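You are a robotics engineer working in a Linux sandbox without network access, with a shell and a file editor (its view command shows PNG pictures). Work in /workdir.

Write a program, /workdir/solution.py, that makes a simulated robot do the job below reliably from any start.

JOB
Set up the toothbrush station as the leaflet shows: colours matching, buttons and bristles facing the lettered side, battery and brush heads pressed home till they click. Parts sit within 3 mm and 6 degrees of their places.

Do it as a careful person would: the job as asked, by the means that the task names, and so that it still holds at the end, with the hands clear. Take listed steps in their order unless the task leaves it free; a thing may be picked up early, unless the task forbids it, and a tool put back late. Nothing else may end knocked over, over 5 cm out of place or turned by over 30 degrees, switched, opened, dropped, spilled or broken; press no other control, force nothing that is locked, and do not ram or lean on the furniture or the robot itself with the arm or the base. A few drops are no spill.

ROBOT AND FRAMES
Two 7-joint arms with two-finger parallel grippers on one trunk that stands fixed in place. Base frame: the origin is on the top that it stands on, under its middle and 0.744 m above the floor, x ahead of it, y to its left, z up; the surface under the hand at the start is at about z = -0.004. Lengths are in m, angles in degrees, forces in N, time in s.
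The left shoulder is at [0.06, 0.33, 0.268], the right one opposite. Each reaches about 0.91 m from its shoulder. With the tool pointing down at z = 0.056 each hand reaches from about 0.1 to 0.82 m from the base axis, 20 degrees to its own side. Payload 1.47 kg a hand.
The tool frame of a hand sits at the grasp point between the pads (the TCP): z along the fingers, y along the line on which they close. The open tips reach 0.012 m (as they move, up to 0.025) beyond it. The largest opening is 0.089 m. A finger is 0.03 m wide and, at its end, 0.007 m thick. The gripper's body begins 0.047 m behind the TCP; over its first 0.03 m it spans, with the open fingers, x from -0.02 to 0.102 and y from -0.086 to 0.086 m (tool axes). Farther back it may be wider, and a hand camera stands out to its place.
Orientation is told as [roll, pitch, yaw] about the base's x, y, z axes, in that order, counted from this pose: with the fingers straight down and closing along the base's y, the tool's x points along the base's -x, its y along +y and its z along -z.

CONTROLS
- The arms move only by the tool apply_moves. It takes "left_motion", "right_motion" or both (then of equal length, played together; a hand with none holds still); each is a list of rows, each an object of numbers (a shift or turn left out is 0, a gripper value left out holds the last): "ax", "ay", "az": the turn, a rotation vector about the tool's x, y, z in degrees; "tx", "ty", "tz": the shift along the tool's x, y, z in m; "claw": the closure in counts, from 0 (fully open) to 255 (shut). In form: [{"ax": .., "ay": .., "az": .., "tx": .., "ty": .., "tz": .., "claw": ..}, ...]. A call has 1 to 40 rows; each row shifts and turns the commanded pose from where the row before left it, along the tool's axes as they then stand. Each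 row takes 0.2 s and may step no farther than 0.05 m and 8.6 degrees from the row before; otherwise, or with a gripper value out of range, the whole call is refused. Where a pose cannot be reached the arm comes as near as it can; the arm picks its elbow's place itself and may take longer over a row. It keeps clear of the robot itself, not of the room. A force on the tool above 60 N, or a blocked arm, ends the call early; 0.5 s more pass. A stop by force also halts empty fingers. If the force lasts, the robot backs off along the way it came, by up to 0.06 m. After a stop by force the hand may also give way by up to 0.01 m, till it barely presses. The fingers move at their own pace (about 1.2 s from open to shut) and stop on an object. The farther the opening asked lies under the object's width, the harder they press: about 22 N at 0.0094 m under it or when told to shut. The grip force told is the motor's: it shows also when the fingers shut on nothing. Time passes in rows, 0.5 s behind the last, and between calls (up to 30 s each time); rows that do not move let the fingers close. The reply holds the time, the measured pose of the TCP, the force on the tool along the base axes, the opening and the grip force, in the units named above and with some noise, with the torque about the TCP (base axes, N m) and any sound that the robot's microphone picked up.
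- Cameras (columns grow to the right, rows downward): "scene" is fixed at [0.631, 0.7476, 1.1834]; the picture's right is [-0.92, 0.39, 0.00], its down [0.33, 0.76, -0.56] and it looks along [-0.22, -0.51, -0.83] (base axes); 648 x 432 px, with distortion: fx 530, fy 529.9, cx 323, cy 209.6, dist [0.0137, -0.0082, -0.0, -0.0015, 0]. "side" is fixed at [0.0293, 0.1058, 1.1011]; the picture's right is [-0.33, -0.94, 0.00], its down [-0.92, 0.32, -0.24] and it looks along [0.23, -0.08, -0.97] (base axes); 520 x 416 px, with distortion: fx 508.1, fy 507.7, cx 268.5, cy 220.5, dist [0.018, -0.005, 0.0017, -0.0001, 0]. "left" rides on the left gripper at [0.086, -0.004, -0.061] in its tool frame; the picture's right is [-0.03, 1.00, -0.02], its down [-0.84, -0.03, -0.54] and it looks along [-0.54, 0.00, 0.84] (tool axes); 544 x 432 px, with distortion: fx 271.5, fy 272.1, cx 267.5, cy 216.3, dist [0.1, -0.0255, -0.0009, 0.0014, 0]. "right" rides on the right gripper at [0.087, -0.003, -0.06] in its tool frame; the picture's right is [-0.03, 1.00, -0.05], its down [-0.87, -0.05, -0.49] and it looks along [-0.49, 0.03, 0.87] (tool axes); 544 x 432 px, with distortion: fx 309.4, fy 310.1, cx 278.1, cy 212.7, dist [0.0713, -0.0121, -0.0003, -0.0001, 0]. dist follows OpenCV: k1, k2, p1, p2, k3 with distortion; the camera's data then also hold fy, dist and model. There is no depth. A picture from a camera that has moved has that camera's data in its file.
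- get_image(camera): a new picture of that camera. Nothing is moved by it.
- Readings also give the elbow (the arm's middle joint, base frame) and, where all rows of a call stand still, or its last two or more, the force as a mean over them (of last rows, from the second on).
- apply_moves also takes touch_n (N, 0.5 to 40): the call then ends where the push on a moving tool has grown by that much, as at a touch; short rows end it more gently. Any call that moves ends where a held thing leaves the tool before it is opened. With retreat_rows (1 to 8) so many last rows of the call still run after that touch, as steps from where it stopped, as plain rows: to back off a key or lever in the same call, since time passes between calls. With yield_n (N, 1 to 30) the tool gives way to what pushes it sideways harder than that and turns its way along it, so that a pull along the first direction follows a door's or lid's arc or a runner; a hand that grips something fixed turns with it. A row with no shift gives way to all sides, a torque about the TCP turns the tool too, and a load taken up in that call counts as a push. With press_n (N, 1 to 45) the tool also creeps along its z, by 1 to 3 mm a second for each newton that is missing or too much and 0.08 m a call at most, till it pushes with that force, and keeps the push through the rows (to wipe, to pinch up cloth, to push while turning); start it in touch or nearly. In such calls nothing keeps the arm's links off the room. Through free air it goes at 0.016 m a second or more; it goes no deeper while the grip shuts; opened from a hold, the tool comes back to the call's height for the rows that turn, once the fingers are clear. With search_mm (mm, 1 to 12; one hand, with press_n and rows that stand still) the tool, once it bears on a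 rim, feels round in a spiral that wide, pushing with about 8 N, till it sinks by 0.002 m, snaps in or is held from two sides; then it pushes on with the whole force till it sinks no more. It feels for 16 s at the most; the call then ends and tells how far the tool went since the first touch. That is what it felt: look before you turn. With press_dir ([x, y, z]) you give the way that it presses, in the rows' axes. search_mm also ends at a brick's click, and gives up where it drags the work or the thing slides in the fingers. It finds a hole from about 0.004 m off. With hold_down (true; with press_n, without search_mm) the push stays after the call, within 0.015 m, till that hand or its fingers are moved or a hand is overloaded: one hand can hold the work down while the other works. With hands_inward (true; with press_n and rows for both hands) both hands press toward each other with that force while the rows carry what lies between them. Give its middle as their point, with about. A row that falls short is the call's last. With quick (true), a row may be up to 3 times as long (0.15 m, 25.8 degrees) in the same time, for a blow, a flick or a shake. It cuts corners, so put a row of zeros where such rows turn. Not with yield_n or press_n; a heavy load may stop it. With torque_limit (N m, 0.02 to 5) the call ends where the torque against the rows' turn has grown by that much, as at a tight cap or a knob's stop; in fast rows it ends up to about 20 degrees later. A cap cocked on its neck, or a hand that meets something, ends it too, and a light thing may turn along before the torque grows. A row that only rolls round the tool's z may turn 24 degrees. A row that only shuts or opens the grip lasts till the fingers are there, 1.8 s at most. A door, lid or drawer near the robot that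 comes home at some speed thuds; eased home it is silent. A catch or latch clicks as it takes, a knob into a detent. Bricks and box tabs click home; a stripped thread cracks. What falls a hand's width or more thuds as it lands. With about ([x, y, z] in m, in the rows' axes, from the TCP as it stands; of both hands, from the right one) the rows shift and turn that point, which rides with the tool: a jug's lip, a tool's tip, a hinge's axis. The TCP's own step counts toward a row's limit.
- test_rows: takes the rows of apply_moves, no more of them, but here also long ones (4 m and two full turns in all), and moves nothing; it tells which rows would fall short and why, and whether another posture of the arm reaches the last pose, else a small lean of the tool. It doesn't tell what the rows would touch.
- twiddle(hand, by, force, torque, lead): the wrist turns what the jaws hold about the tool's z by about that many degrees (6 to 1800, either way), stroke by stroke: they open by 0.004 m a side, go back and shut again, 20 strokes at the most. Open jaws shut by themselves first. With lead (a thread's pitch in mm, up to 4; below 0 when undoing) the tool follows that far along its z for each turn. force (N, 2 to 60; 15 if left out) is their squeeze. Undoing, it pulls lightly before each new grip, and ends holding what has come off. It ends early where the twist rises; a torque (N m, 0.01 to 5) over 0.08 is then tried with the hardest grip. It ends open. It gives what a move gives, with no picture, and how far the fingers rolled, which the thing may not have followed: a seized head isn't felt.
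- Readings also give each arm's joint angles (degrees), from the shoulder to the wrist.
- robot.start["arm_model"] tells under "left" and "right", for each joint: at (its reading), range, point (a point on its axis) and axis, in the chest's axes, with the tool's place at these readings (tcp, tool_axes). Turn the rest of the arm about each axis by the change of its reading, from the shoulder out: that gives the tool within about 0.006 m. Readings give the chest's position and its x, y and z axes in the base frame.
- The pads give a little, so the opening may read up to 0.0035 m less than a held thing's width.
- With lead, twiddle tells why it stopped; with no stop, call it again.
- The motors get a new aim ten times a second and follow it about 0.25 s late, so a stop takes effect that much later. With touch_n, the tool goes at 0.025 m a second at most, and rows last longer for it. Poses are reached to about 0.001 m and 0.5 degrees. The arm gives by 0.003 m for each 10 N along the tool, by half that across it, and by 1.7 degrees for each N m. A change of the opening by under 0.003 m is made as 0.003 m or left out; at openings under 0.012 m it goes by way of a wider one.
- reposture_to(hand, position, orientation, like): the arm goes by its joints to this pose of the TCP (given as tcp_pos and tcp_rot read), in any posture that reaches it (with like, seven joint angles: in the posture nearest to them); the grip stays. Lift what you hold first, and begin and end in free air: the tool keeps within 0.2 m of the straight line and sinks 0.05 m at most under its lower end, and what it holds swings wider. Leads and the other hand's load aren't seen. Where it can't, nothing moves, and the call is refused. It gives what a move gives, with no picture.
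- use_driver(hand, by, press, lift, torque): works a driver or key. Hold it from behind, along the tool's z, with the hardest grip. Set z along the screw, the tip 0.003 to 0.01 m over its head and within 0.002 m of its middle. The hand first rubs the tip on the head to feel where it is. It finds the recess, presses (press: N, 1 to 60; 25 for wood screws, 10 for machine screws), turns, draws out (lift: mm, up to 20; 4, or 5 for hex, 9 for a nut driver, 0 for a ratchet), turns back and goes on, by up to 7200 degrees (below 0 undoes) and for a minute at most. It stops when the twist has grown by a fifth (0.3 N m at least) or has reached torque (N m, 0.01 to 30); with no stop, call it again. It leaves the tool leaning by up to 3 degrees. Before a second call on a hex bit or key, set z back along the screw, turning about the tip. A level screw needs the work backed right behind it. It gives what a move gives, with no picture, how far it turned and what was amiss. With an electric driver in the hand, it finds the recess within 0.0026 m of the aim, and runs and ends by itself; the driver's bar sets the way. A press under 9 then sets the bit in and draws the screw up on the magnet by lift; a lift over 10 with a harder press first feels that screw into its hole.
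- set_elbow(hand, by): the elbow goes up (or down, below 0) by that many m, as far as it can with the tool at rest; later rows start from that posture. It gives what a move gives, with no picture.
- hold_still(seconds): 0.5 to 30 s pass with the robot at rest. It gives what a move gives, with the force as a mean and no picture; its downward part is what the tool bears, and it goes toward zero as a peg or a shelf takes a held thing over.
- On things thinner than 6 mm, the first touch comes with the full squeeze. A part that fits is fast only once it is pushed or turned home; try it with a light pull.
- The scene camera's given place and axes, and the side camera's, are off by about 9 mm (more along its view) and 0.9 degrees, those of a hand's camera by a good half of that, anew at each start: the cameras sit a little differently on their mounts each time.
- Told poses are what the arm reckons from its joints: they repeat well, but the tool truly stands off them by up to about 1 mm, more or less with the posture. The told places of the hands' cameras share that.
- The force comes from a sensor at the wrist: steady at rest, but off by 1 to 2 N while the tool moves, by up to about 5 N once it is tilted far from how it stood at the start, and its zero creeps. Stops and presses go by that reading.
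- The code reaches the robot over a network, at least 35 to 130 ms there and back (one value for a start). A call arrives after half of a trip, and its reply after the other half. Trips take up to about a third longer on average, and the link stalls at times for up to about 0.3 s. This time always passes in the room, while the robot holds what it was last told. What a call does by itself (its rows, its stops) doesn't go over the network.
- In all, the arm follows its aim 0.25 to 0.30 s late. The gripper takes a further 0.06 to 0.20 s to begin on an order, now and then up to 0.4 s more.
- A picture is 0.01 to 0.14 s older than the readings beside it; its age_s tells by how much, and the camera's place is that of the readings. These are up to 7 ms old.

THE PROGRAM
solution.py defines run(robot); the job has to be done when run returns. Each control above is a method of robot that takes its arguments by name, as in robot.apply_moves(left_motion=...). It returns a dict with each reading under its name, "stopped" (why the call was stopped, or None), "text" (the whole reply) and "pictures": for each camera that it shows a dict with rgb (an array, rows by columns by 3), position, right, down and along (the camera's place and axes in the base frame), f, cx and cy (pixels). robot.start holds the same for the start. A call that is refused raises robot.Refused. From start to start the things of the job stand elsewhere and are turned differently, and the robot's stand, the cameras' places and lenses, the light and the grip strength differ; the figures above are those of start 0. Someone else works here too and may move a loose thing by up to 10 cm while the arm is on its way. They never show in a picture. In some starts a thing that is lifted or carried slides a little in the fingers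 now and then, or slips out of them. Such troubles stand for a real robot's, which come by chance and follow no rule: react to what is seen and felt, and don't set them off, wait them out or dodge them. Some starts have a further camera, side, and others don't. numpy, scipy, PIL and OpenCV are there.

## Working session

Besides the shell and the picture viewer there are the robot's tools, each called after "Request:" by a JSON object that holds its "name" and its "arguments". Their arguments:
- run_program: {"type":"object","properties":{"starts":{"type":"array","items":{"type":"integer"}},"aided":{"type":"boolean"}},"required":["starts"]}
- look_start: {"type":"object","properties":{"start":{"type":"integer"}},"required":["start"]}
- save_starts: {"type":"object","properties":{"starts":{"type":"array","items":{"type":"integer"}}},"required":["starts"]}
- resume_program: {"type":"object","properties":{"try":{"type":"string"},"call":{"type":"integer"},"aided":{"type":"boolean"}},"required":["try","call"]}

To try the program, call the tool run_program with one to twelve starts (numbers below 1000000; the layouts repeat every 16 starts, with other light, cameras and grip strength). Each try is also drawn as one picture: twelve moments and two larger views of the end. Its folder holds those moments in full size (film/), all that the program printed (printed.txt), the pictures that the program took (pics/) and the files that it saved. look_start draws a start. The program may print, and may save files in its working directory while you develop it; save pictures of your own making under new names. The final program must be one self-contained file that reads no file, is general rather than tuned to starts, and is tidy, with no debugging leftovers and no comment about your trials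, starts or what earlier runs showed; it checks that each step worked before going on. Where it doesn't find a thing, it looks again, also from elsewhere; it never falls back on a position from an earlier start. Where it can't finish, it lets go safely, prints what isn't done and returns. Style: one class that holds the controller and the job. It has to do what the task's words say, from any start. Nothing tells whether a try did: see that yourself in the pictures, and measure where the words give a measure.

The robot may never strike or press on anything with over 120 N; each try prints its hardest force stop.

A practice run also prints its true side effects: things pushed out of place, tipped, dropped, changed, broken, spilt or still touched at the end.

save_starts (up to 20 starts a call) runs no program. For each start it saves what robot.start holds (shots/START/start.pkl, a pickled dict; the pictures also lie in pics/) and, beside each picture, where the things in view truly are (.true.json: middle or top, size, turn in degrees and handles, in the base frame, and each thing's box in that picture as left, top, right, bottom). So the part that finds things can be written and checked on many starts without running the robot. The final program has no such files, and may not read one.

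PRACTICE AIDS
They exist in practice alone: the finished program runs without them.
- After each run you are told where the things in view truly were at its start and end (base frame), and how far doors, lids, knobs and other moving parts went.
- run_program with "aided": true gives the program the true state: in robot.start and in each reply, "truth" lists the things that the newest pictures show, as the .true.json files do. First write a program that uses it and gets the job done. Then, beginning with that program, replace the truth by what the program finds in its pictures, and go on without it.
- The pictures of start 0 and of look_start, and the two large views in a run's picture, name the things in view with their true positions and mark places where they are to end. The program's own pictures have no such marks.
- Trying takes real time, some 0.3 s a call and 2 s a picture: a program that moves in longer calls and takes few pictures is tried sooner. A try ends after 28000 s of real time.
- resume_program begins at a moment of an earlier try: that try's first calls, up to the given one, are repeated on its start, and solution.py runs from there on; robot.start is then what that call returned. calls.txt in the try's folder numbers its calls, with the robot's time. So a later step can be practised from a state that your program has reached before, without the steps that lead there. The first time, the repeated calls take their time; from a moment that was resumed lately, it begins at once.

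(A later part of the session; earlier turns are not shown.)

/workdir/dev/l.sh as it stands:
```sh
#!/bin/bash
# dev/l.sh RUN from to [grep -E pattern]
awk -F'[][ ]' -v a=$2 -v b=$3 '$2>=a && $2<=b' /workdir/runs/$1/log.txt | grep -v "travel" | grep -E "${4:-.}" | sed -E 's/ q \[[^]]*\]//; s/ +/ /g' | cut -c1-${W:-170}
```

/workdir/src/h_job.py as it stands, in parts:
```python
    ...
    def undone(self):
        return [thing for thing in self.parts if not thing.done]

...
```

Request:
{"name": "run_program", "arguments": {"starts": [2,3,4,5,6,7,9,10,11,13,14,15], "aided": true}}

```text
start 2: the program ran to its end; ended at 518 s after 221 calls; force stops 0; side effects: none; picture: runs/013_start2/film.png
truly, at the start (base frame, m): station base middle [0.281, 0.068, 0.015], turned -52.0 degrees; blue toothbrush handle middle [0.338, 0.384, 0.069], turned -83.0 degrees; blue brush collar middle [0.449, 0.45, -0.003], turned -43.0 degrees; pink toothbrush handle middle [0.292, 0.293, 0.069], turned -83.0 degrees; pink brush collar middle [0.409, 0.375, -0.003], turned 112.0 degrees; green toothbrush handle middle [0.455, 0.268, 0.069], turned -82.0 degrees; green brush collar middle [0.356, 0.329, -0.003], turned 61.0 degrees; floss box middle [0.209, -0.287, 0.015], turned -173.0 degrees; sand timer middle [0.412, -0.129, 0.031], turned -60.0 degrees; rinse cup middle [0.169, -0.167, 0.029], turned 49.0 degrees; brush head middle [0.362, -0.157, 0.041], turned -92.0 degrees; brush head middle [0.357, -0.185, 0.041], turned -103.0 degrees; brush head middle [0.357, -0.226, 0.041], turned -80.0 degrees; battery pack middle [0.482, -0.317, 0.004], turned -41.0 degrees; lid middle [0.727, -0.29, 0.26], turned -105.0 degrees; leaflet middle [0.636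, 0.073, 0.122], turned -92.0 degrees
truly, at the end (base frame, m): station base middle [0.281, 0.068, 0.015], turned -52.0 degrees; blue toothbrush handle middle [0.338, 0.384, 0.069], turned -83.0 degrees; blue brush collar middle [0.449, 0.45, -0.003], turned -43.0 degrees; pink toothbrush handle middle [0.292, 0.293, 0.069], turned -83.0 degrees; pink brush collar middle [0.409, 0.375, -0.003], turned 112.0 degrees; green toothbrush handle middle [0.455, 0.268, 0.069], turned -82.0 degrees; green brush collar middle [0.356, 0.329, -0.003], turned 61.0 degrees; floss box middle [0.209, -0.287, 0.015], turned -173.0 degrees; sand timer middle [0.412, -0.129, 0.031], turned -60.0 degrees; rinse cup middle [0.169, -0.167, 0.029], turned 49.0 degrees; brush head middle [0.362, -0.157, 0.041], turned -92.0 degrees; brush head middle [0.357, -0.185, 0.041], turned -103.0 degrees; brush head middle [0.357, -0.226, 0.041], turned -80.0 degrees; battery pack middle [0.482, -0.317, 0.004], turned -41.0 degrees; parts bin middle [0.389, 0.587, 0.06], turned -84.0 degrees; parts bin middle [0.425, -0.436, 0.06], turned -117.0 degrees
Not done: battery, timer, floss, cup, blue handle, pink handle, green handle, blue collar, pink collar, green collar, blue handle's head, pink handle's head, green handle's head (there is no room to take the battery)

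start 3: the program ran to its end; ended at 1064 s after 573 calls; force stops 0; side effects: none; picture: runs/013_start3/film.png
truly, at the start (base frame, m): station base middle [0.329, 0.119, 0.018], turned -171.0 degrees; blue toothbrush handle middle [0.22, 0.324, 0.074], turned -36.0 degrees; blue brush collar middle [0.078, 0.188, 0.0], turned -51.0 degrees; pink toothbrush handle middle [0.356, 0.281, 0.074], turned -36.0 degrees; pink brush collar middle [0.09, 0.238, 0.0], turned -9.0 degrees; green toothbrush handle middle [0.267, 0.388, 0.074], turned -120.0 degrees; green brush collar middle [0.298, 0.256, 0.0], turned 178.0 degrees; floss box middle [0.438, -0.094, 0.018], turned -14.0 degrees; sand timer middle [0.111, 0.08, 0.035], turned -34.0 degrees; rinse cup middle [0.515, -0.148, 0.032], turned -153.0 degrees; brush head middle [0.336, -0.121, 0.045], turned -87.0 degrees; brush head middle [0.33, -0.158, 0.045], turned -91.0 degrees; brush head middle [0.336, -0.191, 0.045], turned -87.0 degrees; battery pack middle [0.231, -0.325, 0.007], turned 167.0 degrees; lid middle [0.685, -0.184, 0.263], turned -52.0 degrees; leaflet middle [0.625, 0.138, 0.132], turned -81.0 degrees
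truly, at the end (base frame, m): station base middle [0.329, 0.119, 0.018], turned -171.0 degrees; blue toothbrush handle middle [0.342, 0.373, 0.007], turned 121.0 degrees; blue brush collar middle [0.078, 0.188, 0.0], turned -51.0 degrees; pink toothbrush handle middle [0.356, 0.281, 0.074], turned -36.0 degrees; pink brush collar middle [0.09, 0.238, 0.0], turned -9.0 degrees; green toothbrush handle middle [0.267, 0.388, 0.074], turned -120.0 degrees; green brush collar middle [0.298, 0.256, 0.0], turned 178.0 degrees; floss box middle [0.294, 0.071, 0.039], turned 9.0 degrees; sand timer middle [0.227, 0.062, 0.056], turned -56.0 degrees; rinse cup middle [0.241, 0.126, 0.053], turned -114.0 degrees; brush head middle [0.336, -0.121, 0.045], turned -87.0 degrees; brush head middle [0.33, -0.158, 0.045], turned -91.0 degrees; brush head middle [0.336, -0.191, 0.045], turned -87.0 degrees; battery pack middle [0.411, 0.09, 0.034], turned 9.0 degrees; parts bin middle [0.295, 0.658, 0.055], turned -87.0 degrees; parts bin middle [0.414, -0.422, 0.055], turned -87.0 degrees
Not done: blue handle, pink handle, green handle, blue collar, pink collar, green collar, blue handle's head, pink handle's head, green handle's head (the hand was stopped on its way)

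start 4: the program ran to its end; ended at 985 s after 598 calls; force stops 0; side effects: none; picture: runs/013_start4/film.png
truly, at the start (base frame, m): station base middle [0.242, -0.015, 0.014], turned 165.0 degrees; blue toothbrush handle middle [0.321, 0.237, 0.069], turned -113.0 degrees; blue brush collar middle [0.36, 0.197, -0.004], turned 48.0 degrees; pink toothbrush handle middle [0.431, 0.269, 0.069], turned -84.0 degrees; pink brush collar middle [0.319, 0.163, -0.004], turned 110.0 degrees; green toothbrush handle middle [0.231, 0.163, 0.069], turned -106.0 degrees; green brush collar middle [0.172, 0.205, -0.004], turned -154.0 degrees; floss box middle [0.133, -0.217, 0.014], turned -124.0 degrees; sand timer middle [0.48, -0.152, 0.03], turned 152.0 degrees; rinse cup middle [0.475, 0.09, 0.028], turned 177.0 degrees; brush head middle [0.375, -0.22, 0.041], turned -95.0 degrees; brush head middle [0.369, -0.298, 0.041], turned -90.0 degrees; brush head middle [0.385, -0.335, 0.041], turned -86.0 degrees; battery pack middle [0.511, -0.281, 0.003], turned -49.0 degrees; lid middle [0.705, -0.323, 0.259], turned -77.0 degrees; laundry detergent middle [0.705, -0.323, 0.134], turned -77.0 degrees
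truly, at the end (base frame, m): station base middle [0.241, -0.014, 0.014], turned 165.0 degrees; blue toothbrush handle middle [0.349, -0.019, 0.09], turned 164.0 degrees; blue brush collar middle [0.349, -0.019, 0.145], turned 16.0 degrees; pink toothbrush handle middle [0.294, -0.003, 0.09], turned 166.0 degrees; pink brush collar middle [0.294, -0.003, 0.145], turned 95.0 degrees; green toothbrush handle middle [0.239, 0.011, 0.09], turned 165.0 degrees; green brush collar middle [0.239, 0.011, 0.145], turned -169.0 degrees; floss box middle [0.189, -0.043, 0.035], turned 165.0 degrees; sand timer middle [0.125, -0.024, 0.051], turned -148.0 degrees; rinse cup middle [0.164, 0.029, 0.049], turned -154.0 degrees; brush head middle [0.239, 0.013, 0.188], turned 164.0 degrees; brush head middle [0.294, -0.001, 0.189], turned 164.0 degrees; brush head middle [0.349, -0.017, 0.188], turned 168.0 degrees; battery pack middle [0.303, -0.074, 0.029], turned 164.0 degrees; parts bin middle [0.373, 0.504, 0.058], turned -42.0 degrees; parts bin middle [0.419, -0.535, 0.058], turned -72.0 degrees

start 5: the program ran to its end; ended at 985 s after 623 calls; force stops 0; side effects: none; picture: runs/013_start5/film.png
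truly, at the start (base frame, m): station base middle [0.212, -0.05, 0.018], turned -86.0 degrees; blue toothbrush handle middle [0.307, 0.247, 0.075], turned -72.0 degrees; blue brush collar middle [0.434, 0.034, 0.0], turned -152.0 degrees; pink toothbrush handle middle [0.348, 0.143, 0.075], turned -69.0 degrees; pink brush collar middle [0.483, -0.015, 0.0], turned 10.0 degrees; green toothbrush handle middle [0.425, 0.195, 0.075], turned -67.0 degrees; green brush collar middle [0.363, 0.181, 0.0], turned 13.0 degrees; floss box middle [0.127, -0.407, 0.018], turned 125.0 degrees; sand timer middle [0.462, -0.457, 0.035], turned -8.0 degrees; rinse cup middle [0.434, -0.365, 0.032], turned 110.0 degrees; brush head middle [0.356, -0.279, 0.045], turned -88.0 degrees; brush head middle [0.35, -0.336, 0.045], turned -79.0 degrees; brush head middle [0.345, -0.39, 0.045], turned -75.0 degrees; battery pack middle [0.214, -0.352, 0.006], turned 167.0 degrees; lid middle [0.669, -0.406, 0.262], turned -112.0 degrees; leaflet middle [0.634, -0.062, 0.118], turned -85.0 degrees
truly, at the end (base frame, m): station base middle [0.212, -0.05, 0.018], turned -86.0 degrees; blue toothbrush handle middle [0.18, 0.056, 0.097], turned -88.0 degrees; blue brush collar middle [0.18, 0.056, 0.153], turned -177.0 degrees; pink toothbrush handle middle [0.184, -0.002, 0.097], turned -85.0 degrees; pink brush collar middle [0.184, -0.002, 0.153], turned -17.0 degrees; green toothbrush handle middle [0.188, -0.062, 0.097], turned -87.0 degrees; green brush collar middle [0.189, -0.061, 0.153], turned -28.0 degrees; floss box middle [0.258, -0.091, 0.04], turned -86.0 degrees; sand timer middle [0.261, -0.159, 0.056], turned 14.0 degrees; rinse cup middle [0.197, -0.139, 0.054],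 turned 174.0 degrees; brush head middle [0.186, -0.062, 0.197], turned -85.0 degrees; brush head middle [0.178, 0.056, 0.197], turned -84.0 degrees; brush head middle [0.182, -0.003, 0.197], turned -85.0 degrees; battery pack middle [0.249, 0.031, 0.034], turned -86.0 degrees; parts bin middle [0.353, 0.492, 0.057], turned -86.0 degrees; parts bin middle [0.394, -0.613, 0.057], turned -78.0 degrees

start 6: the program did not end by itself; ended at 151 s after 86 calls; force stops 0; side effects: none; picture: runs/013_start6/film.png
truly, at the start (base frame, m): station base middle [0.26, 0.051, 0.015], turned -80.0 degrees; blue toothbrush handle middle [0.307, 0.431, 0.07], turned -81.0 degrees; blue brush collar middle [0.163, 0.415, -0.003], turned 137.0 degrees; pink toothbrush handle middle [0.196, 0.231, 0.07], turned -56.0 degrees; pink brush collar middle [0.369, 0.114, -0.003], turned -65.0 degrees; green toothbrush handle middle [0.264, 0.275, 0.07], turned -73.0 degrees; green brush collar middle [0.361, 0.069, -0.003], turned 179.0 degrees; floss box middle [0.38, -0.391, 0.015], turned -1.0 degrees; sand timer middle [0.302, -0.369, 0.031], turned -94.0 degrees; rinse cup middle [0.449, 0.014, 0.029], turned 102.0 degrees; brush head middle [0.316, -0.171, 0.042], turned -72.0 degrees; brush head middle [0.317, -0.212, 0.042], turned -83.0 degrees; brush head middle [0.323, -0.257, 0.042], turned -78.0 degrees; battery pack middle [0.11, 0.055, 0.004], turned 136.0 degrees; lid middle [0.621, -0.303, 0.26], turned -125.0 degrees; lid middle [0.595, 0.401, 0.102], turned -37.0 degrees
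truly, at the end (base frame, m): station base middle [0.26, 0.051, 0.015], turned -80.0 degrees; blue toothbrush handle middle [0.307, 0.431, 0.07], turned -81.0 degrees; blue brush collar middle [0.163, 0.415, -0.003], turned 137.0 degrees; pink toothbrush handle middle [0.196, 0.231, 0.07], turned -56.0 degrees; pink brush collar middle [0.369, 0.114, -0.003], turned -65.0 degrees; green toothbrush handle middle [0.264, 0.275, 0.07], turned -73.0 degrees; green brush collar middle [0.361, 0.069, -0.003], turned 179.0 degrees; floss box middle [0.38, -0.391, 0.015], turned -1.0 degrees; sand timer middle [0.302, -0.369, 0.031], turned -94.0 degrees; rinse cup middle [0.449, 0.014, 0.029], turned 102.0 degrees; brush head middle [0.316, -0.171, 0.042], turned -72.0 degrees; brush head middle [0.317, -0.212, 0.042], turned -83.0 degrees; brush head middle [0.323, -0.257, 0.042], turned -78.0 degrees; battery pack middle [0.11, 0.055, 0.004], turned 136.0 degrees; parts bin middle [0.38, -0.503, 0.052], turned -87.0 degrees; lid middle [0.621, -0.303, 0.26], turned -125.0 degrees

start 7: the program ran to its end; ended at 2406 s after 981 calls; force stops 0; side effects: none; picture: runs/013_start7/film.png
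truly, at the start (base frame, m): station base middle [0.279, -0.084, 0.019], turned 177.0 degrees; blue toothbrush handle middle [0.307, 0.197, 0.075], turned -102.0 degrees; blue brush collar middle [0.529, 0.019, 0.001], turned 110.0 degrees; pink toothbrush handle middle [0.276, 0.152, 0.075], turned -99.0 degrees; pink brush collar middle [0.309, 0.087, 0.001], turned 122.0 degrees; green toothbrush handle middle [0.362, 0.168, 0.075], turned -107.0 degrees; green brush collar middle [0.361, 0.337, 0.001], turned 80.0 degrees; floss box middle [0.304, -0.513, 0.019], turned -136.0 degrees; sand timer middle [0.495, -0.054, 0.035], turned -69.0 degrees; rinse cup middle [0.493, -0.345, 0.033], turned 38.0 degrees; brush head middle [0.352, -0.323, 0.046], turned -114.0 degrees; brush head middle [0.322, -0.363, 0.046], turned -87.0 degrees; brush head middle [0.325, -0.405, 0.046], turned -88.0 degrees; battery pack middle [0.165, -0.454, 0.007], turned 133.0 degrees; leaflet middle [0.665, -0.149, 0.131], turned -95.0 degrees; lid middle [0.663, -0.473, 0.263], turned -53.0 degrees
truly, at the end (base frame, m): station base middle [0.277, -0.085, 0.019], turned 176.0 degrees; blue toothbrush handle middle [0.384, -0.068, 0.096], turned 176.0 degrees; blue brush collar middle [0.383, -0.068, 0.151], turned 92.0 degrees; pink toothbrush handle middle [0.326, -0.064, 0.096], turned 172.0 degrees; pink brush collar middle [0.327, -0.064, 0.151], turned 101.0 degrees; green toothbrush handle middle [0.269, -0.061, 0.096], turned 177.0 degrees; green brush collar middle [0.269, -0.06, 0.151], turned 91.0 degrees; floss box middle [0.232, -0.124, 0.04], turned 176.0 degrees; sand timer middle [0.165, -0.118, 0.056], turned -44.0 degrees; rinse cup middle [0.193, -0.059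, 0.054], turned 111.0 degrees; brush head middle [0.326, -0.062, 0.195], turned 178.0 degrees; brush head middle [0.269, -0.058, 0.194], turned 176.0 degrees; brush head middle [0.384, -0.066, 0.194], turned 178.0 degrees; battery pack middle [0.351, -0.131, 0.034], turned -3.0 degrees; parts bin middle [0.34, -0.651, 0.061], turned -93.0 degrees; parts bin middle [0.454, 0.458, 0.061], turned -94.0 degrees

start 9: the program ran to its end; ended at 1475 s after 903 calls; force stops 1, the hardest at 60 N; side effects: none; picture: runs/013_start9/film.png
truly, at the start (base frame, m): station base middle [0.299, -0.064, 0.013], turned -1.0 degrees; blue toothbrush handle middle [0.373, 0.254, 0.067], turned -55.0 degrees; blue brush collar middle [0.487, 0.028, -0.005], turned 136.0 degrees; pink toothbrush handle middle [0.331, 0.181, 0.067], turned -115.0 degrees; pink brush collar middle [0.359, 0.354, -0.005], turned 28.0 degrees; green toothbrush handle middle [0.241, 0.209, 0.067], turned -116.0 degrees; green brush collar middle [0.312, 0.394, -0.005], turned 148.0 degrees; floss box middle [0.508, -0.315, 0.013], turned -60.0 degrees; sand timer middle [0.33, 0.115, 0.028], turned 95.0 degrees; rinse cup middle [0.385, -0.297, 0.026], turned -16.0 degrees; brush head middle [0.303, -0.243, 0.039], turned -107.0 degrees; brush head middle [0.295, -0.29, 0.039], turned -85.0 degrees; brush head middle [0.29, -0.347, 0.039], turned -91.0 degrees; battery pack middle [0.347, -0.452, 0.001], turned 122.0 degrees; laundry detergent middle [0.61, -0.439, 0.133], turned -70.0 degrees; leaflet middle [0.632, -0.084, 0.12], turned -95.0 degrees
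truly, at the end (base frame, m): station base middle [0.297, -0.063, 0.013], turned 0.0 degrees; blue toothbrush handle middle [0.195, -0.086, 0.087], turned 0.0 degrees; blue brush collar middle [0.195, -0.086, 0.141], turned 91.0 degrees; pink toothbrush handle middle [0.25, -0.086, 0.087], turned 0.0 degrees; pink brush collar middle [0.25, -0.085, 0.141], turned -31.0 degrees; green toothbrush handle middle [0.306, -0.086, 0.087], turned 0.0 degrees; green brush collar middle [0.306, -0.086, 0.141], turned -93.0 degrees; floss box middle [0.339, -0.022, 0.033], turned 0.0 degrees; sand timer middle [0.404, -0.025, 0.049], turned 88.0 degrees; rinse cup middle [0.38, -0.084, 0.047], turned 13.0 degrees; brush head middle [0.195, -0.088, 0.183], turned -1.0 degrees; brush head middle [0.306, -0.088, 0.182], turned -2.0 degrees; brush head middle [0.25, -0.088, 0.183], turned 0.0 degrees; battery pack middle [0.223, -0.022, 0.028], turned 0.0 degrees; parts bin middle [0.307, -0.587, 0.058], turned -97.0 degrees; parts bin middle [0.413, 0.506, 0.058], turned -95.0 degrees

start 10: the program ran to its end; ended at 1222 s after 700 calls; force stops 1, the hardest at 60 N; side effects: none; picture: runs/013_start10/film.png
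truly, at the start (base frame, m): station base middle [0.329, 0.063, 0.02], turned -90.0 degrees; blue toothbrush handle middle [0.452, 0.402, 0.078], turned -126.0 degrees; blue brush collar middle [0.228, 0.288, 0.001], turned 71.0 degrees; pink toothbrush handle middle [0.275, 0.257, 0.078], turned -75.0 degrees; green toothbrush handle middle [0.359, 0.339, 0.078], turned -119.0 degrees; green brush collar middle [0.469, 0.084, 0.001], turned -63.0 degrees; floss box middle [0.151, -0.092, 0.02], turned 143.0 degrees; sand timer middle [0.477, -0.254, 0.037], turned 34.0 degrees; rinse cup middle [0.537, -0.268, 0.035], turned 108.0 degrees; brush head middle [0.358, -0.174, 0.048], turned -81.0 degrees; brush head middle [0.344, -0.207, 0.048], turned -105.0 degrees; brush head middle [0.352, -0.251, 0.048], turned -76.0 degrees; battery pack middle [0.152, 0.004, 0.008], turned -33.0 degrees; lid middle [0.665, -0.318, 0.264], turned -46.0 degrees; laundry detergent middle [0.665, -0.318, 0.139], turned -46.0 degrees; leaflet middle [0.61, 0.067, 0.129], turned -90.0 degrees
truly, at the end (base frame, m): station base middle [0.329, 0.063, 0.02], turned -90.0 degrees; blue toothbrush handle middle [0.303, 0.172, 0.1], turned -89.0 degrees; blue brush collar middle [0.121, 0.278, 0.001], turned 23.0 degrees; pink toothbrush handle middle [0.304, 0.112, 0.1], turned -89.0 degrees; pink brush collar middle [0.125, 0.461, 0.001], turned -6.0 degrees; green toothbrush handle middle [0.304, 0.052, 0.1], turned -89.0 degrees; green brush collar middle [0.469, 0.084, 0.001], turned -63.0 degrees; floss box middle [0.373, 0.018, 0.042], turned 90.0 degrees; sand timer middle [0.371, -0.051, 0.059], turned 64.0 degrees; rinse cup middle [0.307, -0.027, 0.057], turned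 111.0 degrees; brush head middle [0.358, -0.174, 0.048], turned -81.0 degrees; brush head middle [0.344, -0.207, 0.048], turned -105.0 degrees; brush head middle [0.352, -0.251, 0.048], turned -76.0 degrees; battery pack middle [0.372, 0.142, 0.036], turned 90.0 degrees; parts bin middle [0.386, -0.485, 0.059], turned -83.0 degrees; parts bin middle [0.396, 0.578, 0.059], turned -100.0 degrees
Not done: blue collar, pink collar, green collar, blue handle's head, pink handle's head, green handle's head (there is no room to take the blue collar)

start 11: the program ran to its end; ended at 820 s after 362 calls; force stops 0; side effects: none; picture: runs/013_start11/film.png
truly, at the start (base frame, m): station base middle [0.319, -0.094, 0.021], turned -162.0 degrees; blue toothbrush handle middle [0.447, 0.147, 0.076], turned -92.0 degrees; blue brush collar middle [0.276, 0.104, 0.003], turned 77.0 degrees; pink toothbrush handle middle [0.443, 0.197, 0.076], turned -95.0 degrees; pink brush collar middle [0.161, 0.037, 0.003], turned 92.0 degrees; green toothbrush handle middle [0.393, 0.196, 0.076], turned -56.0 degrees; green brush collar middle [0.311, 0.236, 0.003], turned 14.0 degrees; floss box middle [0.2, -0.277, 0.021], turned -82.0 degrees; sand timer middle [0.107, -0.258, 0.037], turned 71.0 degrees; rinse cup middle [0.425, -0.451, 0.035], turned -68.0 degrees; brush head middle [0.344, -0.319, 0.048], turned -107.0 degrees; brush head middle [0.324, -0.341, 0.048], turned -95.0 degrees; brush head middle [0.347, -0.417, 0.048], turned -100.0 degrees; battery pack middle [0.261, -0.48, 0.01], turned 64.0 degrees; parts bin middle [0.391, -0.644, 0.057], turned -90.0 degrees; leaflet middle [0.588, -0.116, 0.134], turned -90.0 degrees
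truly, at the end (base frame, m): station base middle [0.319, -0.094, 0.021], turned -162.0 degrees; blue toothbrush handle middle [0.447, 0.147, 0.076], turned -92.0 degrees; blue brush collar middle [0.276, 0.104, 0.003], turned 77.0 degrees; pink toothbrush handle middle [0.443, 0.197, 0.076], turned -95.0 degrees; pink brush collar middle [0.161, 0.037, 0.003], turned 92.0 degrees; green toothbrush handle middle [0.393, 0.196, 0.076], turned -56.0 degrees; green brush collar middle [0.311, 0.236, 0.003], turned 14.0 degrees; floss box middle [0.2, -0.277, 0.021], turned -82.0 degrees; sand timer middle [0.107, -0.258, 0.037], turned 71.0 degrees; rinse cup middle [0.425, -0.451, 0.035], turned -68.0 degrees; brush head middle [0.344, -0.319, 0.048], turned -107.0 degrees; brush head middle [0.324, -0.341, 0.048], turned -95.0 degrees; brush head middle [0.347, -0.417, 0.048], turned -100.0 degrees; battery pack middle [0.404, -0.111, 0.036], turned 18.0 degrees; parts bin middle [0.334, 0.465, 0.057], turned -93.0 degrees; parts bin middle [0.391, -0.644, 0.057], turned -90.0 degrees
Not done: timer, floss, cup, blue handle, pink handle, green handle, blue collar, pink collar, green collar, blue handle's head, pink handle's head, green handle's head (there is no room to take the timer)

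start 13: the program did not end by itself; ended at 113 s after 71 calls; force stops 0; side effects: none; picture: runs/013_start13/film.png
truly, at the start (base frame, m): station base middle [0.194, -0.02, 0.013], turned -84.0 degrees; blue toothbrush handle middle [0.35, 0.297, 0.067], turned -55.0 degrees; blue brush collar middle [0.352, 0.193, -0.005], turned -65.0 degrees; pink toothbrush handle middle [0.363, 0.416, 0.067], turned -66.0 degrees; pink brush collar middle [0.262, 0.489, -0.005], turned 136.0 degrees; green toothbrush handle middle [0.362, 0.114, 0.067], turned -62.0 degrees; green brush collar middle [0.477, 0.049, -0.005], turned -178.0 degrees; floss box middle [0.237, -0.313, 0.013], turned -169.0 degrees; sand timer middle [0.209, -0.273, 0.028], turned -29.0 degrees; rinse cup middle [0.095, -0.217, 0.026], turned 101.0 degrees; brush head middle [0.376, -0.198, 0.039], turned -102.0 degrees; brush head middle [0.381, -0.254, 0.039], turned -68.0 degrees; brush head middle [0.394, -0.3, 0.039], turned -95.0 degrees; battery pack middle [0.468, -0.235, 0.001], turned -130.0 degrees; lid middle [0.684, -0.256, 0.258], turned -100.0 degrees; laundry detergent middle [0.684, -0.256, 0.133], turned -100.0 degrees
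truly, at the end (base frame, m): station base middle [0.194, -0.02, 0.013], turned -84.0 degrees; blue toothbrush handle middle [0.35, 0.297, 0.067], turned -55.0 degrees; blue brush collar middle [0.352, 0.193, -0.005], turned -65.0 degrees; pink toothbrush handle middle [0.363, 0.416, 0.067], turned -66.0 degrees; pink brush collar middle [0.262, 0.489, -0.005], turned 136.0 degrees; green toothbrush handle middle [0.362, 0.114, 0.067], turned -62.0 degrees; green brush collar middle [0.477, 0.049, -0.005], turned -178.0 degrees; floss box middle [0.237, -0.313, 0.013], turned -169.0 degrees; sand timer middle [0.209, -0.273, 0.028], turned -29.0 degrees; rinse cup middle [0.095, -0.217, 0.026], turned 101.0 degrees; brush head middle [0.376, -0.198, 0.039], turned -102.0 degrees; brush head middle [0.381, -0.254, 0.039], turned -68.0 degrees; brush head middle [0.394, -0.3, 0.039], turned -95.0 degrees; battery pack middle [0.468, -0.235, 0.001], turned -130.0 degrees; parts bin middle [0.351, 0.613, 0.058], turned -84.0 degrees; leaflet middle [0.633, 0.07, 0.129], turned -86.0 degrees

start 14: the program ran to its end; ended at 1366 s after 937 calls; force stops 0; side effects: none; picture: runs/013_start14/film.png
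truly, at the start (base frame, m): station base middle [0.202, -0.122, 0.016], turned 2.0 degrees; blue toothbrush handle middle [0.189, 0.09, 0.071], turned -97.0 degrees; blue brush collar middle [0.303, 0.364, -0.002], turned 110.0 degrees; pink toothbrush handle middle [0.296, 0.17, 0.071], turned -52.0 degrees; pink brush collar middle [0.417, 0.315, -0.002], turned -7.0 degrees; green toothbrush handle middle [0.424, 0.231, 0.071], turned -99.0 degrees; green brush collar middle [0.431, 0.12, -0.002], turned 91.0 degrees; floss box middle [0.188, -0.423, 0.016], turned 43.0 degrees; sand timer middle [0.486, -0.159, 0.032], turned 149.0 degrees; rinse cup middle [0.4, 0.023, 0.03], turned -107.0 degrees; brush head middle [0.334, -0.305, 0.043], turned -100.0 degrees; brush head middle [0.32, -0.33, 0.043], turned -104.0 degrees; brush head middle [0.316, -0.431, 0.043], turned -102.0 degrees; battery pack middle [0.374, -0.287, 0.004], turned -82.0 degrees; lid middle [0.633, -0.428, 0.26], turned -131.0 degrees; laundry detergent middle [0.633, -0.428, 0.135], turned -131.0 degrees
truly, at the end (base frame, m): station base middle [0.202, -0.122, 0.016], turned 2.0 degrees; blue toothbrush handle middle [0.098, -0.15, 0.092], turned 2.0 degrees; blue brush collar middle [0.303, 0.364, -0.002], turned 110.0 degrees; pink toothbrush handle middle [0.473, -0.089, 0.006], turned -167.0 degrees; pink brush collar middle [0.417, 0.315, -0.002], turned -7.0 degrees; green toothbrush handle middle [0.424, 0.231, 0.071], turned -99.0 degrees; green brush collar middle [0.431, 0.12, -0.002], turned 91.0 degrees; floss box middle [0.243, -0.078, 0.037], turned -178.0 degrees; sand timer middle [0.31, -0.077, 0.053], turned 169.0 degrees; rinse cup middle [0.289, -0.139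, 0.051], turned -120.0 degrees; brush head middle [0.334, -0.305, 0.043], turned -100.0 degrees; brush head middle [0.32, -0.33, 0.043], turned -104.0 degrees; brush head middle [0.316, -0.431, 0.043], turned -102.0 degrees; battery pack middle [0.124, -0.083, 0.031], turned -177.0 degrees; parts bin middle [0.347, -0.58, 0.052], turned -122.0 degrees; parts bin middle [0.377, 0.485, 0.052], turned -90.0 degrees
Not done: blue handle, pink handle, green handle, blue collar, pink collar, green collar, blue handle's head, pink handle's head, green handle's head (the arm does not reach its goal)

start 15: the program ran to its end; ended at 1347 s after 806 calls; force stops 5, the hardest at 60 N; side effects: none; picture: runs/013_start15/film.png
truly, at the start (base frame, m): station base middle [0.319, 0.101, 0.014], turned -90.0 degrees; blue toothbrush handle middle [0.453, 0.4, 0.068], turned -52.0 degrees; blue brush collar middle [0.334, 0.352, -0.003], turned -97.0 degrees; pink toothbrush handle middle [0.486, 0.209, 0.068], turned -113.0 degrees; pink brush collar middle [0.405, 0.373, -0.003], turned -119.0 degrees; green toothbrush handle middle [0.267, 0.275, 0.068], turned -110.0 degrees; green brush collar middle [0.212, 0.196, -0.003], turned -77.0 degrees; floss box middle [0.208, 0.043, 0.014], turned -160.0 degrees; sand timer middle [0.432, -0.252, 0.03], turned -30.0 degrees; rinse cup middle [0.269, -0.245, 0.028], turned -91.0 degrees; brush head middle [0.339, -0.16, 0.041], turned -100.0 degrees; brush head middle [0.329, -0.254, 0.041], turned -81.0 degrees; brush head middle [0.344, -0.297, 0.041], turned -91.0 degrees; battery pack middle [0.452, 0.059, 0.003], turned 116.0 degrees; leaflet middle [0.638, 0.081, 0.12], turned -93.0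 degrees; lid middle [0.684, -0.327, 0.26], turned -82.0 degrees
truly, at the end (base frame, m): station base middle [0.319, 0.1, 0.014], turned -91.0 degrees; blue toothbrush handle middle [0.296, 0.202, 0.089], turned -91.0 degrees; blue brush collar middle [0.297, 0.202, 0.142], turned -31.0 degrees; pink toothbrush handle middle [0.296, 0.146, 0.089], turned -90.0 degrees; pink brush collar middle [0.297, 0.146, 0.142], turned -164.0 degrees; green toothbrush handle middle [0.296, 0.091, 0.089], turned -90.0 degrees; green brush collar middle [0.201, 0.252, -0.003], turned -58.0 degrees; floss box middle [0.359, 0.058, 0.035], turned -90.0 degrees; sand timer middle [0.357, -0.006, 0.05], turned -1.0 degrees; rinse cup middle [0.298, 0.017, 0.048], turned -62.0 degrees; brush head middle [0.339, -0.16, 0.041], turned -100.0 degrees; brush head middle [0.329, -0.254, 0.041], turned -81.0 degrees; brush head middle [0.344, -0.297, 0.041], turned -91.0 degrees; battery pack middle [0.36, 0.174, 0.029], turned -90.0 degrees; parts bin middle [0.385, -0.512, 0.057], turned -92.0 degrees; parts bin middle [0.421, 0.576, 0.057], turned -92.0 degrees
Not done: green collar, blue handle's head, pink handle's head, green handle's head (the fingers did not close on the green collar)
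```

```bash
cd /workdir; cat > dev/tr.sh <<'E'
#!/bin/bash
# troubles of runs, repeats folded
for r in "$@"; do for d in /workdir/runs/$r; do echo -n "== $(basename $d): "; grep -E "TROUBLE|END|CRASH|Error" $d/log.txt | sed -E "s/^\[([0-9]+) [0-9]+\] TROUBLE/\1/; s/attempt>(step>)?(move_on>)?//; s/locate>close_in>close_views>/L>/; s/ handle's head/-head/g; s/the //g; s/undone.*//; s/hand was stopped on its way/STOP/; s/ out of fingers//; s/is no longer where it was/moved/; s/there is //" | awk '{k=$0; sub(/^[0-9]+ /,"",k); if(k==p){n++}else{if(n)printf "(x%d)",n+1; printf " | %s",$0; n=0}; p=k}END{print ""}'; done; done
E
chmod +x dev/tr.sh; dev/tr.sh '013_*'; tail -8 runs/013_start6/log.txt | cut -c1-200; tail -8 runs/013_start13/log.txt | cut -c1-200
```

```text
== 013_start10:  | 449 fingers did not close on blue collar take>seize(x10) | 632 arm does not reach its goal take>seize>travel | 641 no room to take blue collar set_aside>aside_move(x9) | [700 1222] END real 1987 cpu 434 
== 013_start11:  | 194 arm does not reach its goal take>seize>travel(x2) | 229 STOP take>seize>go | 245 arm does not reach its goal take>seize>travel | 254 no room to take timer set_aside>aside_move(x16) | [362 820] END real 1850 cpu 470 
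== 013_start13: 
== 013_start14:  | 347 arm does not reach its goal insert>travel(x3) | 414 pink handle slipped free_hand>set_down>travel>go>follow>arrived>check_grip | 463 arm does not reach its goal review>check>inspect>close_views>look_at>travel(x10) | 895 arm does not reach its goal check>inspect>close_views>look_at>travel(x4) | [937 1366] END real 1907 cpu 319 
== 013_start15:  | 393 fingers did not close on blue collar take>seize | 477 fingers did not close on green collar take>seize(x20) | [806 1347] END real 2077 cpu 400 
== 013_start2:  | 92 no room to take battery set_aside>aside_move(x19) | [221 518] END real 1236 cpu 289 
== 013_start3:  | 265 blue handle slipped insert>travel>go>follow>arrived>check_grip | 293 STOP set_aside>take>seize>go(x18) | [573 1064] END real 1975 cpu 480 
== 013_start4:  | [598 985] END real 1497 cpu 228 
== 013_start5:  | [623 985] END real 1405 cpu 192 
== 013_start6: 
== 013_start7:  | 427 fingers did not close on green collar take>seize | 664 no room to take green-head set_aside>aside_move(x12) | [981 2406] END real 3530 cpu 1300 
== 013_start9:  | 286 arm does not reach its goal check>inspect>close_views>look_at>travel | 440 fingers did not close on green collar take>seize(x5) | 529 green collar slipped insert>travel>go>follow>arrived>check_grip | 538 no room to take green collar recover>set_aside>aside_move | 659 blue-head slipped insert>travel>go>follow>arrived>check_grip | [903 1475] END real 2041 cpu 341 
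[79 137]     . apply l 13  [0.2755, 0.0193, 0.1088] [-0.1, -7.2, 110.0] F [-0.6, -0.4, 0.2] w 0.0887 q [ 53  -2   3 139  -2  50 -12] 
[80 137] calibration [ 0.2606  0.051  -0.0047] -79.4 0.9461 0.7 [array([-4.9,  0.7,  1.1,  0.2,  0.2, -0.1]), array([  0.2,  -1.1, -10.6,  -0.5,   0.1,   0.2])]
[80 137] STATE
[80 137] travel 0.0 0.108 spin -116
[82 143]     . apply l 16  [0.1297, 0.0574, 0.0877] [-0.1, 8.0, 5.8] F [-0.3, -0.2, 0.1] w 0.0887 q [  80  -22  -10  164    7   39 -108] 
[83 143] travel 0.2 0.088 spin 196
[85 151]     . apply l 30  [0.1136, 0.0555, 0.0906] [0.1, -6.9, -154.6] F [0.0, -0.2, 0.3] w 0.0887 q [ 53 -27  26 166  28  41  80] 
[86 151] search battery [20, 21] 0.99 [0.0985 0.0436 0.0054] yaw -44.0 lean 90.0
[60 80] travel 0.0 0.281 spin -142
[61 99]     . apply r 3  [0.2189, 0.0706, 0.3316] [0.1, 0.2, -99.9] F [0.1, -0.5, 0.0] w 0.089 q [ 98 -11 -27 110  -5  79  -7] 
[62 103]     . repos r 0  [0.1982, 0.0698, 0.2324] [0.0, -6.9, 110.3] F [0.2, -0.2, 0.1] w 0.089 q [ 69 -13   0 131   5  56 136] 
[64 105]     . apply r 4  [0.195, 0.0782, 0.1092] [0.1, -6.8, 109.8] F [-0.5, 0.3, 0.3] w 0.089 q [ 68   0   2 140   8  35 134] 
[65 105] travel 0.0 0.109 spin 57
[67 109]     . apply r 12  [0.1803, 0.0116, 0.1441] [0.0, 8.2, 179.9] F [-0.2, -0.5, 0.0] w 0.089 q [ 70 -15   4 148 -10  45  81] 
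[68 109] travel 0.0 0.144 spin 76
[70 113]     . apply r 12  [0.2054, -0.0555, 0.1098] [-0.2, -7.1, -109.8] F [-0.2, 0.3, -0.3] w 0.089 q [ 78 -15 -16 152  -6  50  -3] 
```

```bash
cd /workdir && cat runs/013_start6/printed.txt | tail -5; ls runs/013_start6; tail -3 runs/013_start13/calls.txt | cut -c1-200; free -m; cat /sys/fs/cgroup/memory.max /sys/fs/cgroup/memory.events 2>/dev/null; dmesg 2>/dev/null | tail -5; df -h /workdir | tail -1; du -sh runs
```

```text
calls.txt
film
film.png
log.txt
pics
printed.txt
solution.py
69 109.5 s test_rows
70 112.6 s apply_moves
71 112.7 s get_image
               total        used        free      shared  buff/cache   available
Mem:            3983         363        3384          13         464        3620
Swap:              0           0           0
/dev/vda        252G  3.6G   78G   5% /
2.1G	runs
```

```bash
cd /workdir && W=190 dev/l.sh 013_start15 380 394 "PLAN|grip|truth|fit|search|apply . 1 |touch" | tail -9;  W=190 dev/l.sh 013_start15 460 520 "PLAN|grip|truth|search|apply . 1 |touch" | tail -24
```

```text
[385 696] fit 116 pink collar [73, 74] q 0.57 sh 1.95 d [ 1.7 -0.1 0. ] [ 0. -0. -0.] [ 0.4057 0.3722 -0.0065] yaw 0.0 lean 0.0
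[385 696] fit 117 green collar [73, 74] q 0.00 sh 0.00 d [0. 0. 0.] [0. 0. 0.] [ 0.2116 0.1961 -0.0065] yaw -0.0 lean 0.0
[387 696] PLAN blue collar cost 0.8 pitch -15 spin 90 open 0.035 [0.2961 0.2013 0.1382] yaw -30.4 lean 0.0
[388 704] . apply l 1 [0.3546, 0.3653, 0.0699] [0.1, 8.0, 44.5] F [1.1, 0.1, 0.3] w 0.0352 
[391 710] fit 118 blue collar [75] q 0.80 sh 1.00 d [-0.2 -0.3 -0. ] [-0. -0. -0.] [ 0.3341 0.3514 -0.0047] yaw -0.0 lean 0.0
[392 712] . apply l 2 {'touch_n': 6} [0.3317, 0.3509, 0.0252] [0.0, -15.0, 179.8] F [1.1, 0.1, 0.5] w 0.0352 
[393 713] . apply l 1 [0.3336, 0.3515, 0.0277] [0.0, -14.7, 179.8] F [1.9, 0.7, 5.3] w 0.0 {'stopped': 'stopped in row 1 (left hand): the force on the tool passed its limit at 60 N (the read
[393 713] gripped 0.017 0.0
[394 714] . apply l 1 [0.3334, 0.3514, 0.0279] [0.0, -14.8, 179.8] F [1.0, 0.2, 0.8] w 0.012 {'stops so far': '1, the hardest at 60 N'}
[477 831] . apply l 1 [0.2105, 0.1892, 0.0281] [-0.1, -29.6, 75.2] F [1.2, -0.6, 5.8] w 0.0 {'stopped': 'stopped in row 1 (left hand): the force on the tool passed its limit at 60 N (the rea
[477 831] gripped 0.017 0.0
[478 833] . apply l 1 [0.2103, 0.1893, 0.0282] [0.1, -29.8, 75.2] F [2.2, 0.4, 0.2] w 0.012 {'stops so far': '2, the hardest at 60 N'}
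[480 836] . apply l 1 [0.2102, 0.1907, 0.0866] [0.1, -29.7, 75.1] F [2.3, 0.1, 0.1] w 0.0888 {'stops so far': '2, the hardest at 60 N'}
[483 841] truth green brush collar [0.213, 0.198, -0.003] -68.0 0
[486 844] search green collar [92, 93] 1.38 [ 0.2127 0.1975 -0.0047] yaw -0.0 lean 0.0
[488 844] PLAN green collar cost 2.2 pitch -30 spin -15 open 0.035 [0.295 0.0919 0.1382] yaw 44.9 lean 0.0
[489 849] . apply l 1 [0.1993, 0.1271, 0.1822] [0.0, -6.9, 75.2] F [0.9, 0.4, 0.3] w 0.0352 {'stops so far': '2, the hardest at 60 N'}
[493 853] . apply l 2 {'touch_n': 6} [0.2112, 0.192, 0.0263] [-0.1, -30.0, 75.2] F [2.0, 0.7, 0.2] w 0.0352 {'stops so far': '2, the hardest at 60 N'}
[494 855] . apply l 1 [0.2116, 0.1908, 0.0279] [-0.2, -29.8, 75.2] F [2.0, -0.2, 4.7] w 0.0 {'stops so far': '2, the hardest at 60 N'}
[494 855] gripped 0.017 0.0
[495 856] . apply l 1 [0.2113, 0.1909, 0.028] [-0.1, -30.0, 75.2] F [2.1, 0.4, 0.3] w 0.012 {'stops so far': '2, the hardest at 60 N'}
[497 859] . apply l 1 [0.211, 0.1927, 0.0868] [-0.1, -29.9, 75.2] F [2.2, 0.1, 0.2] w 0.0888 {'stops so far': '2, the hardest at 60 N'}
[500 864] truth green brush collar [0.211, 0.201, -0.003] -66.0 0
[503 867] search green collar [95, 96] 1.37 [ 0.2104 0.2007 -0.0047] yaw -0.0 lean 0.0
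[505 867] PLAN green collar cost 2.3 pitch -30 spin -15 open 0.035 [0.295 0.0919 0.1382] yaw 44.9 lean 0.0
[506 874] . apply l 1 [0.1997, 0.1285, 0.1824] [-0.1, -7.1, 75.1] F [0.9, 0.5, 0.3] w 0.0348 {'stops so far': '2, the hardest at 60 N'}
[510 878] . apply l 2 {'touch_n': 6} [0.2087, 0.1941, 0.0261] [-0.2, -29.8, 75.0] F [2.2, 0.5, 0.4] w 0.0348 {'stops so far': '2, the hardest at 60 N'}
[511 879] . apply l 1 [0.2089, 0.193, 0.0278] [0.3, -29.8, 74.7] F [1.9, -0.4, 5.4] w 0.0 {'stops so far': '2, the hardest at 60 N'}
[511 879] gripped 0.017 0.0
[512 881] . apply l 1 [0.2088, 0.193, 0.0279] [0.4, -29.9, 74.7] F [2.1, 0.5, 0.2] w 0.012 {'stops so far': '2, the hardest at 60 N'}
[514 884] . apply l 1 [0.2089, 0.1946, 0.0863] [-0.1, -29.8, 75.0] F [1.9, 0.4, 0.1] w 0.0888 {'stops so far': '2, the hardest at 60 N'}
[517 889] truth green brush collar [0.209, 0.204, -0.003] -69.0 0
[520 892] search green collar [98, 99] 1.37 [ 0.2084 0.2032 -0.0047] yaw 0.0 lean 0.0
```

```bash
cd /workdir && for n in 4 5 7 9 10 14 15 3; do echo -n "$n: "; grep -E "calibration" runs/013_start$n/log.txt | sed -E 's/.*calibration \[ *[-0-9.]+ +[-0-9.]+ +([-0-9.]+) *\] [-0-9.]+ ([0-9.]+) ([0-9.]+).*/\1 \2/' | tr '\n' ' '; grep -E "GAP|PRESS" runs/013_start$n/log.txt | sed -E "s/^\[[0-9 ]+\] //; s/GAP (.*) \(0, 0\)/| \1/; s/GAP .*\)//; s/PRESS (.).*/P\1/; s/(blue|pink|green) //; s/handle's //" | tr -d '\n'; echo; done
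```

```text
4: -0.0077 0.9511 -0.0078 0.9517 | battery 10.3PT| timer 0.3| floss 0.2| cup 0.2| handle -0.2| handle 0.1| handle -0.0| collar 0.7| collar 0.8| collar 1.0| head 4.8PT| head 5.1PT| head 5.4PT
5: -0.0042 0.9796 -0.0036 0.9824 | battery 10.0PT| timer -0.2| floss -0.2| cup 0.2| handle -0.4| handle -0.3| handle -0.1| collar 0.3| collar -0.1| collar 0.2| head 11.8PT| head 11.8PT| head 11.6PT
7: -0.0029 0.9572 -0.0028 0.9596 | battery 11.1 9.9PT| timer 0.4| floss -0.3| cup -0.1| handle -0.1| handle -0.1| handle -0.4| collar 0.5| collar -0.3| collar 1.1| head 11.6PT| head 11.2PT| head 13.0PT
9: -0.0089 0.9309 -0.0084 0.9306 | battery 8.7PT| timer 11.1 10.7 0.0| floss 0.1| cup 0.1| handle 0.0| handle -0.2| handle -0.1| collar 0.8| collar 0.7| collar 5.5 5.9 -0.6| head 11.6PT| head 10.9PT| head 11.1PT
10: -0.0016 0.9973 -0.0009 0.9982 | battery 7.6PT| timer -0.1| floss -0.3| cup 2.6| handle -0.3| handle -0.1| handle -0.1
14: -0.0045 0.9514 -0.0062 0.9564 | battery 9.5PT| timer 0.1| floss -0.2| cup 0.4| handle -0.2
15: -0.0065 0.9244 -0.0047 0.9163 | battery 6.7PT| timer 0.1| floss 8.0 8.2 -2.1| cup -0.5| handle 0.1| handle 0.2| handle 0.2| collar 2.4| collar -0.2
3: -0.0036 0.9551 -0.0035 0.9554 | battery 8.4PT| timer 0.1| floss 5.0| cup 0.2
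```

```bash
cd /workdir && W=230 dev/l.sh 013_start14 336 372 "PLAN|grip|test|REFU|TROUB|repos|apply" | tail -26; grep -E "^\[34[4-7] " runs/013_start14/log.txt | grep -o " q \[.*\]" 
```

```text
[336 540] PLAN pink handle cost 1.7 pitch 15 spin -15 open 0.043 [ 0.1551 -0.1484 0.0149] yaw 2.8 lean 0.0
[337 549] . apply l 1 [0.2792, 0.1302, 0.218] [-0.2, -7.1, 71.0] F [0.7, 0.2, -0.3] w 0.0432 
[339 552] . apply l 9 [0.3004, 0.1736, 0.1936] [0.1, 15.1, 22.6] F [0.5, 0.3, -0.1] w 0.0432 
[341 556] . apply l 3 {'touch_n': 6} [0.301, 0.1737, 0.1096] [0.2, 15.1, 22.8] F [0.4, 0.2, 0.0] w 0.0432 
[342 558] . apply l 1 [0.3012, 0.1737, 0.1098] [0.2, 15.0, 22.8] F [0.5, 0.2, 0.1] w 0.0224 
[342 558] gripped 0.0253 0.0224
[343 558] . apply l 1 [0.3021, 0.1727, 0.1406] [0.1, 15.0, 22.7] F [0.9, -0.2, -1.2] w 0.0224 
[344 558] test left hand would fall short: row 12, 13 (row 12: the arm would meet the other arm; short by 0.067 m and 0.0 degrees; no clear posture reaches the last pose from here; it does with the tool turned by [-
[345 561] . apply l 6 [0.3252, 0.1831, 0.3602] [0.2, 15.1, 22.7] F [0.2, 0.3, -1.3] w 0.0224 
[346 563] . repos l 0 [0.1615, -0.1168, 0.361] [0.1, 14.9, 77.8] F [0.3, 0.0, -1.0] w 0.0224 
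[347 563] test left hand would fall short: row 2, 3 (row 2: the arm would meet the other arm; short by 0.065 m and 0.0 degrees; no clear posture reaches the last pose from here; it does with the tool turned by [-13.
[348 564] . apply l 1 [0.1619, -0.1166, 0.3624] [0.1, 14.9, 77.8] F [-0.1, 0.5, -1.0] w 0.0224 
[352 568] . apply l 9 [0.4258, 0.009, 0.3114] [0.0, 14.9, 117.8] F [0.2, -0.3, -1.0] w 0.0224 
[353 575] . apply l 4 {'touch_n': 6} [0.4374, -0.0143, 0.1543] [0.0, 14.9, 117.8] F [0.0, 0.1, -0.9] w 0.0224 
[355 577] . apply l 2 {'touch_n': 4} [0.4376, -0.014, 0.1217] [-0.2, 15.3, 116.9] F [0.2, 0.5, -1.0] w 0.0224 
[356 580] . apply l 12 {'touch_n': 2.5} [0.4379, -0.0142, 0.1099] [-0.1, 15.3, 116.9] F [0.1, 0.1, 0.1] w 0.0224 {'stopped': "stopped in row 12 (left hand): TOUCH"}
[357 581] . apply l 1 [0.4371, -0.0138, 0.1098] [-0.1, 15.3, 116.9] F [0.1, -0.1, -0.2] w 0.0355 
[358 582] . apply l 2 [0.4376, -0.0137, 0.193] [-0.2, 15.3, 116.9] F [0.4, 0.2, -0.2] w 0.0355 
[359 584] . apply l 1 [0.4379, -0.014, 0.1932] [0.0, 14.9, 117.0] F [-0.3, -0.1, 0.4] w 0.0888 
[361 586] . apply l 6 [0.4436, -0.0631, 0.2165] [0.3, -7.3, 98.0] F [0.3, 0.7, -0.5] w 0.0888 
[364 590] . apply l 11 [0.4826, -0.0329, 0.2164] [-0.1, -7.3, 167.8] F [0.6, 0.5, 0.0] w 0.0888 
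[367 590] PLAN pink handle cost 1.7 pitch 0 spin 60 open 0.043 [ 0.1551 -0.1484 0.0149] yaw 2.8 lean 0.0
[368 603] . apply l 1 [0.4825, -0.033, 0.2164] [-0.1, -7.3, 167.7] F [0.6, 0.3, -0.2] w 0.0435 
[370 605] . apply l 6 [0.4408, -0.0208, 0.1945] [0.2, -0.1, -167.2] F [0.1, 0.3, 0.0] w 0.0435 
[372 609] . apply l 3 {'touch_n': 6} [0.4417, -0.0204, 0.1101] [0.2, -0.1, -167.8] F [0.6, 0.6, -0.1] w 0.0435 
 q [  36  -25  -12  118    6   97 -132]
 q [ 72 -15   2 114   8  67 -31]
```

```bash
cd /workdir && grep -E "^\[(33[4-6]|344|36[5-7]) .*test" runs/013_start14/log.txt | cut -c1-260; W=250 dev/l.sh 013_start14 455 475 "test|REFU|TROUB|repos|apply" | head -14; cat runs/013_*/log.txt | grep "   test" | sed -E 's/.*\(row [0-9]+: //; s/short by [^;]*;//; s/[-0-9.]+/N/g' | cut -c1-110 | sort | uniq -c | sort -rn | head -20; cat runs/013_*/log.txt | grep REFUSED | cut -d' ' -f3- | sort | uniq -c
```

```text
[334 540]    test left hand would fall short: row 1 (row 1: the arm would meet the other arm; short by 0.017 m and 2.0 degrees; no clear posture reaches the last pose from here; it does with the tool turned by [-14.0, 
[344 558]    test left hand would fall short: row 12, 13 (row 12: the arm would meet the other arm; short by 0.067 m and 0.0 degrees; no clear posture reaches the last pose from here; it does with the tool turned by [-
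[455 727] . apply l 10 [0.2987, -0.1495, 0.1663] [-0.1, -7.1, 144.8] F [0.2, 0.0, -0.6] w 0.0883 
[457 727] test left hand would fall short: row 4, 5 (row 4: the arm would meet the other arm; short by 0.009 m and 1.0 degrees; no clear posture reaches the last pose from here)
[458 729] . apply l 3 [0.3024, -0.1519, 0.259] [-0.1, -7.0, 144.7] F [0.1, 0.4, -0.5] w 0.0883 
[459 729] REFUSED reposture_to it found no way there; nothing moved
[460 731] . repos l 0 [0.2191, -0.1635, 0.2741] [0.1, -6.8, 156.1] F [0.1, 0.5, -0.9] w 0.0883 
[461 731] REFUSED reposture_to it found no way there; nothing moved
[462 734] . repos l 0 [0.2796, 0.5201, 0.4302] [0.1, -0.3, -89.9] F [0.6, 0.0, -0.6] w 0.0883 
[463 734] REFUSED reposture_to it found no way there; nothing moved
[464 735] . apply l 1 [0.2801, 0.5201, 0.4314] [0.0, -0.2, -90.0] F [0.5, 0.0, -0.7] w 0.0883 
[466 740] . apply l 22 [0.2197, -0.0738, 0.3093] [0.2, 8.2, -110.0] F [0.7, 0.1, -0.9] w 0.0883 
[468 742] . apply l 3 [0.2206, -0.0735, 0.3594] [-0.1, 8.1, -110.0] F [0.4, 0.3, -0.9] w 0.0883 
[469 748] . repos l 0 [0.1576, -0.0931, 0.3608] [0.2, 8.0, -29.9] F [0.5, 0.3, -0.8] w 0.0883 
[471 750] . apply l 3 [0.1577, -0.0934, 0.3109] [0.2, 8.0, -29.8] F [0.5, 0.0, -0.3] w 0.0883 
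[474 758] . apply l 33 [0.246, -0.0985, 0.3116] [0.1, 7.6, -149.9] F [0.2, 0.1, -1.2] w 0.0883 
     11 the arm would meet the other arm;  no clear posture reaches the last pose from here; it does with the tool tur
      8 the arm would meet the other arm;  another posture of the arm reaches the last pose)
      7 the arm would meet the robot's body;  no clear posture reaches the last pose from here; it does with the tool 
      7 the arm would meet the other arm;  no clear posture reaches the last pose from here)
      6 the arm would meet the robot's body;  another posture of the arm reaches the last pose)
      4 joint N at its end (N is at the shoulder);  another posture of the arm reaches the last pose)
      2 the arm would meet the robot's body;  no clear posture reaches the last pose from here)
      2 the arm would meet the other arm;  another posture of the arm reaches the la
      1 the arm would meet the other arm;  no clear posture reaches the last pose from here; it does with t
      1 the arm would meet the other arm;  no clear posture reaches the last pose from here; it doe
      1 the arm would meet the other arm;  no clear posture reaches the last pose from her
      1 the arm would meet the other arm;  no clear posture reaches the last pose fr
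      1 the arm would meet the other arm;  no clear posture reaches the last
      1 the arm would meet the other arm;  no clear posture reac
     27 REFUSED reposture_to it found no way there; nothing moved
```

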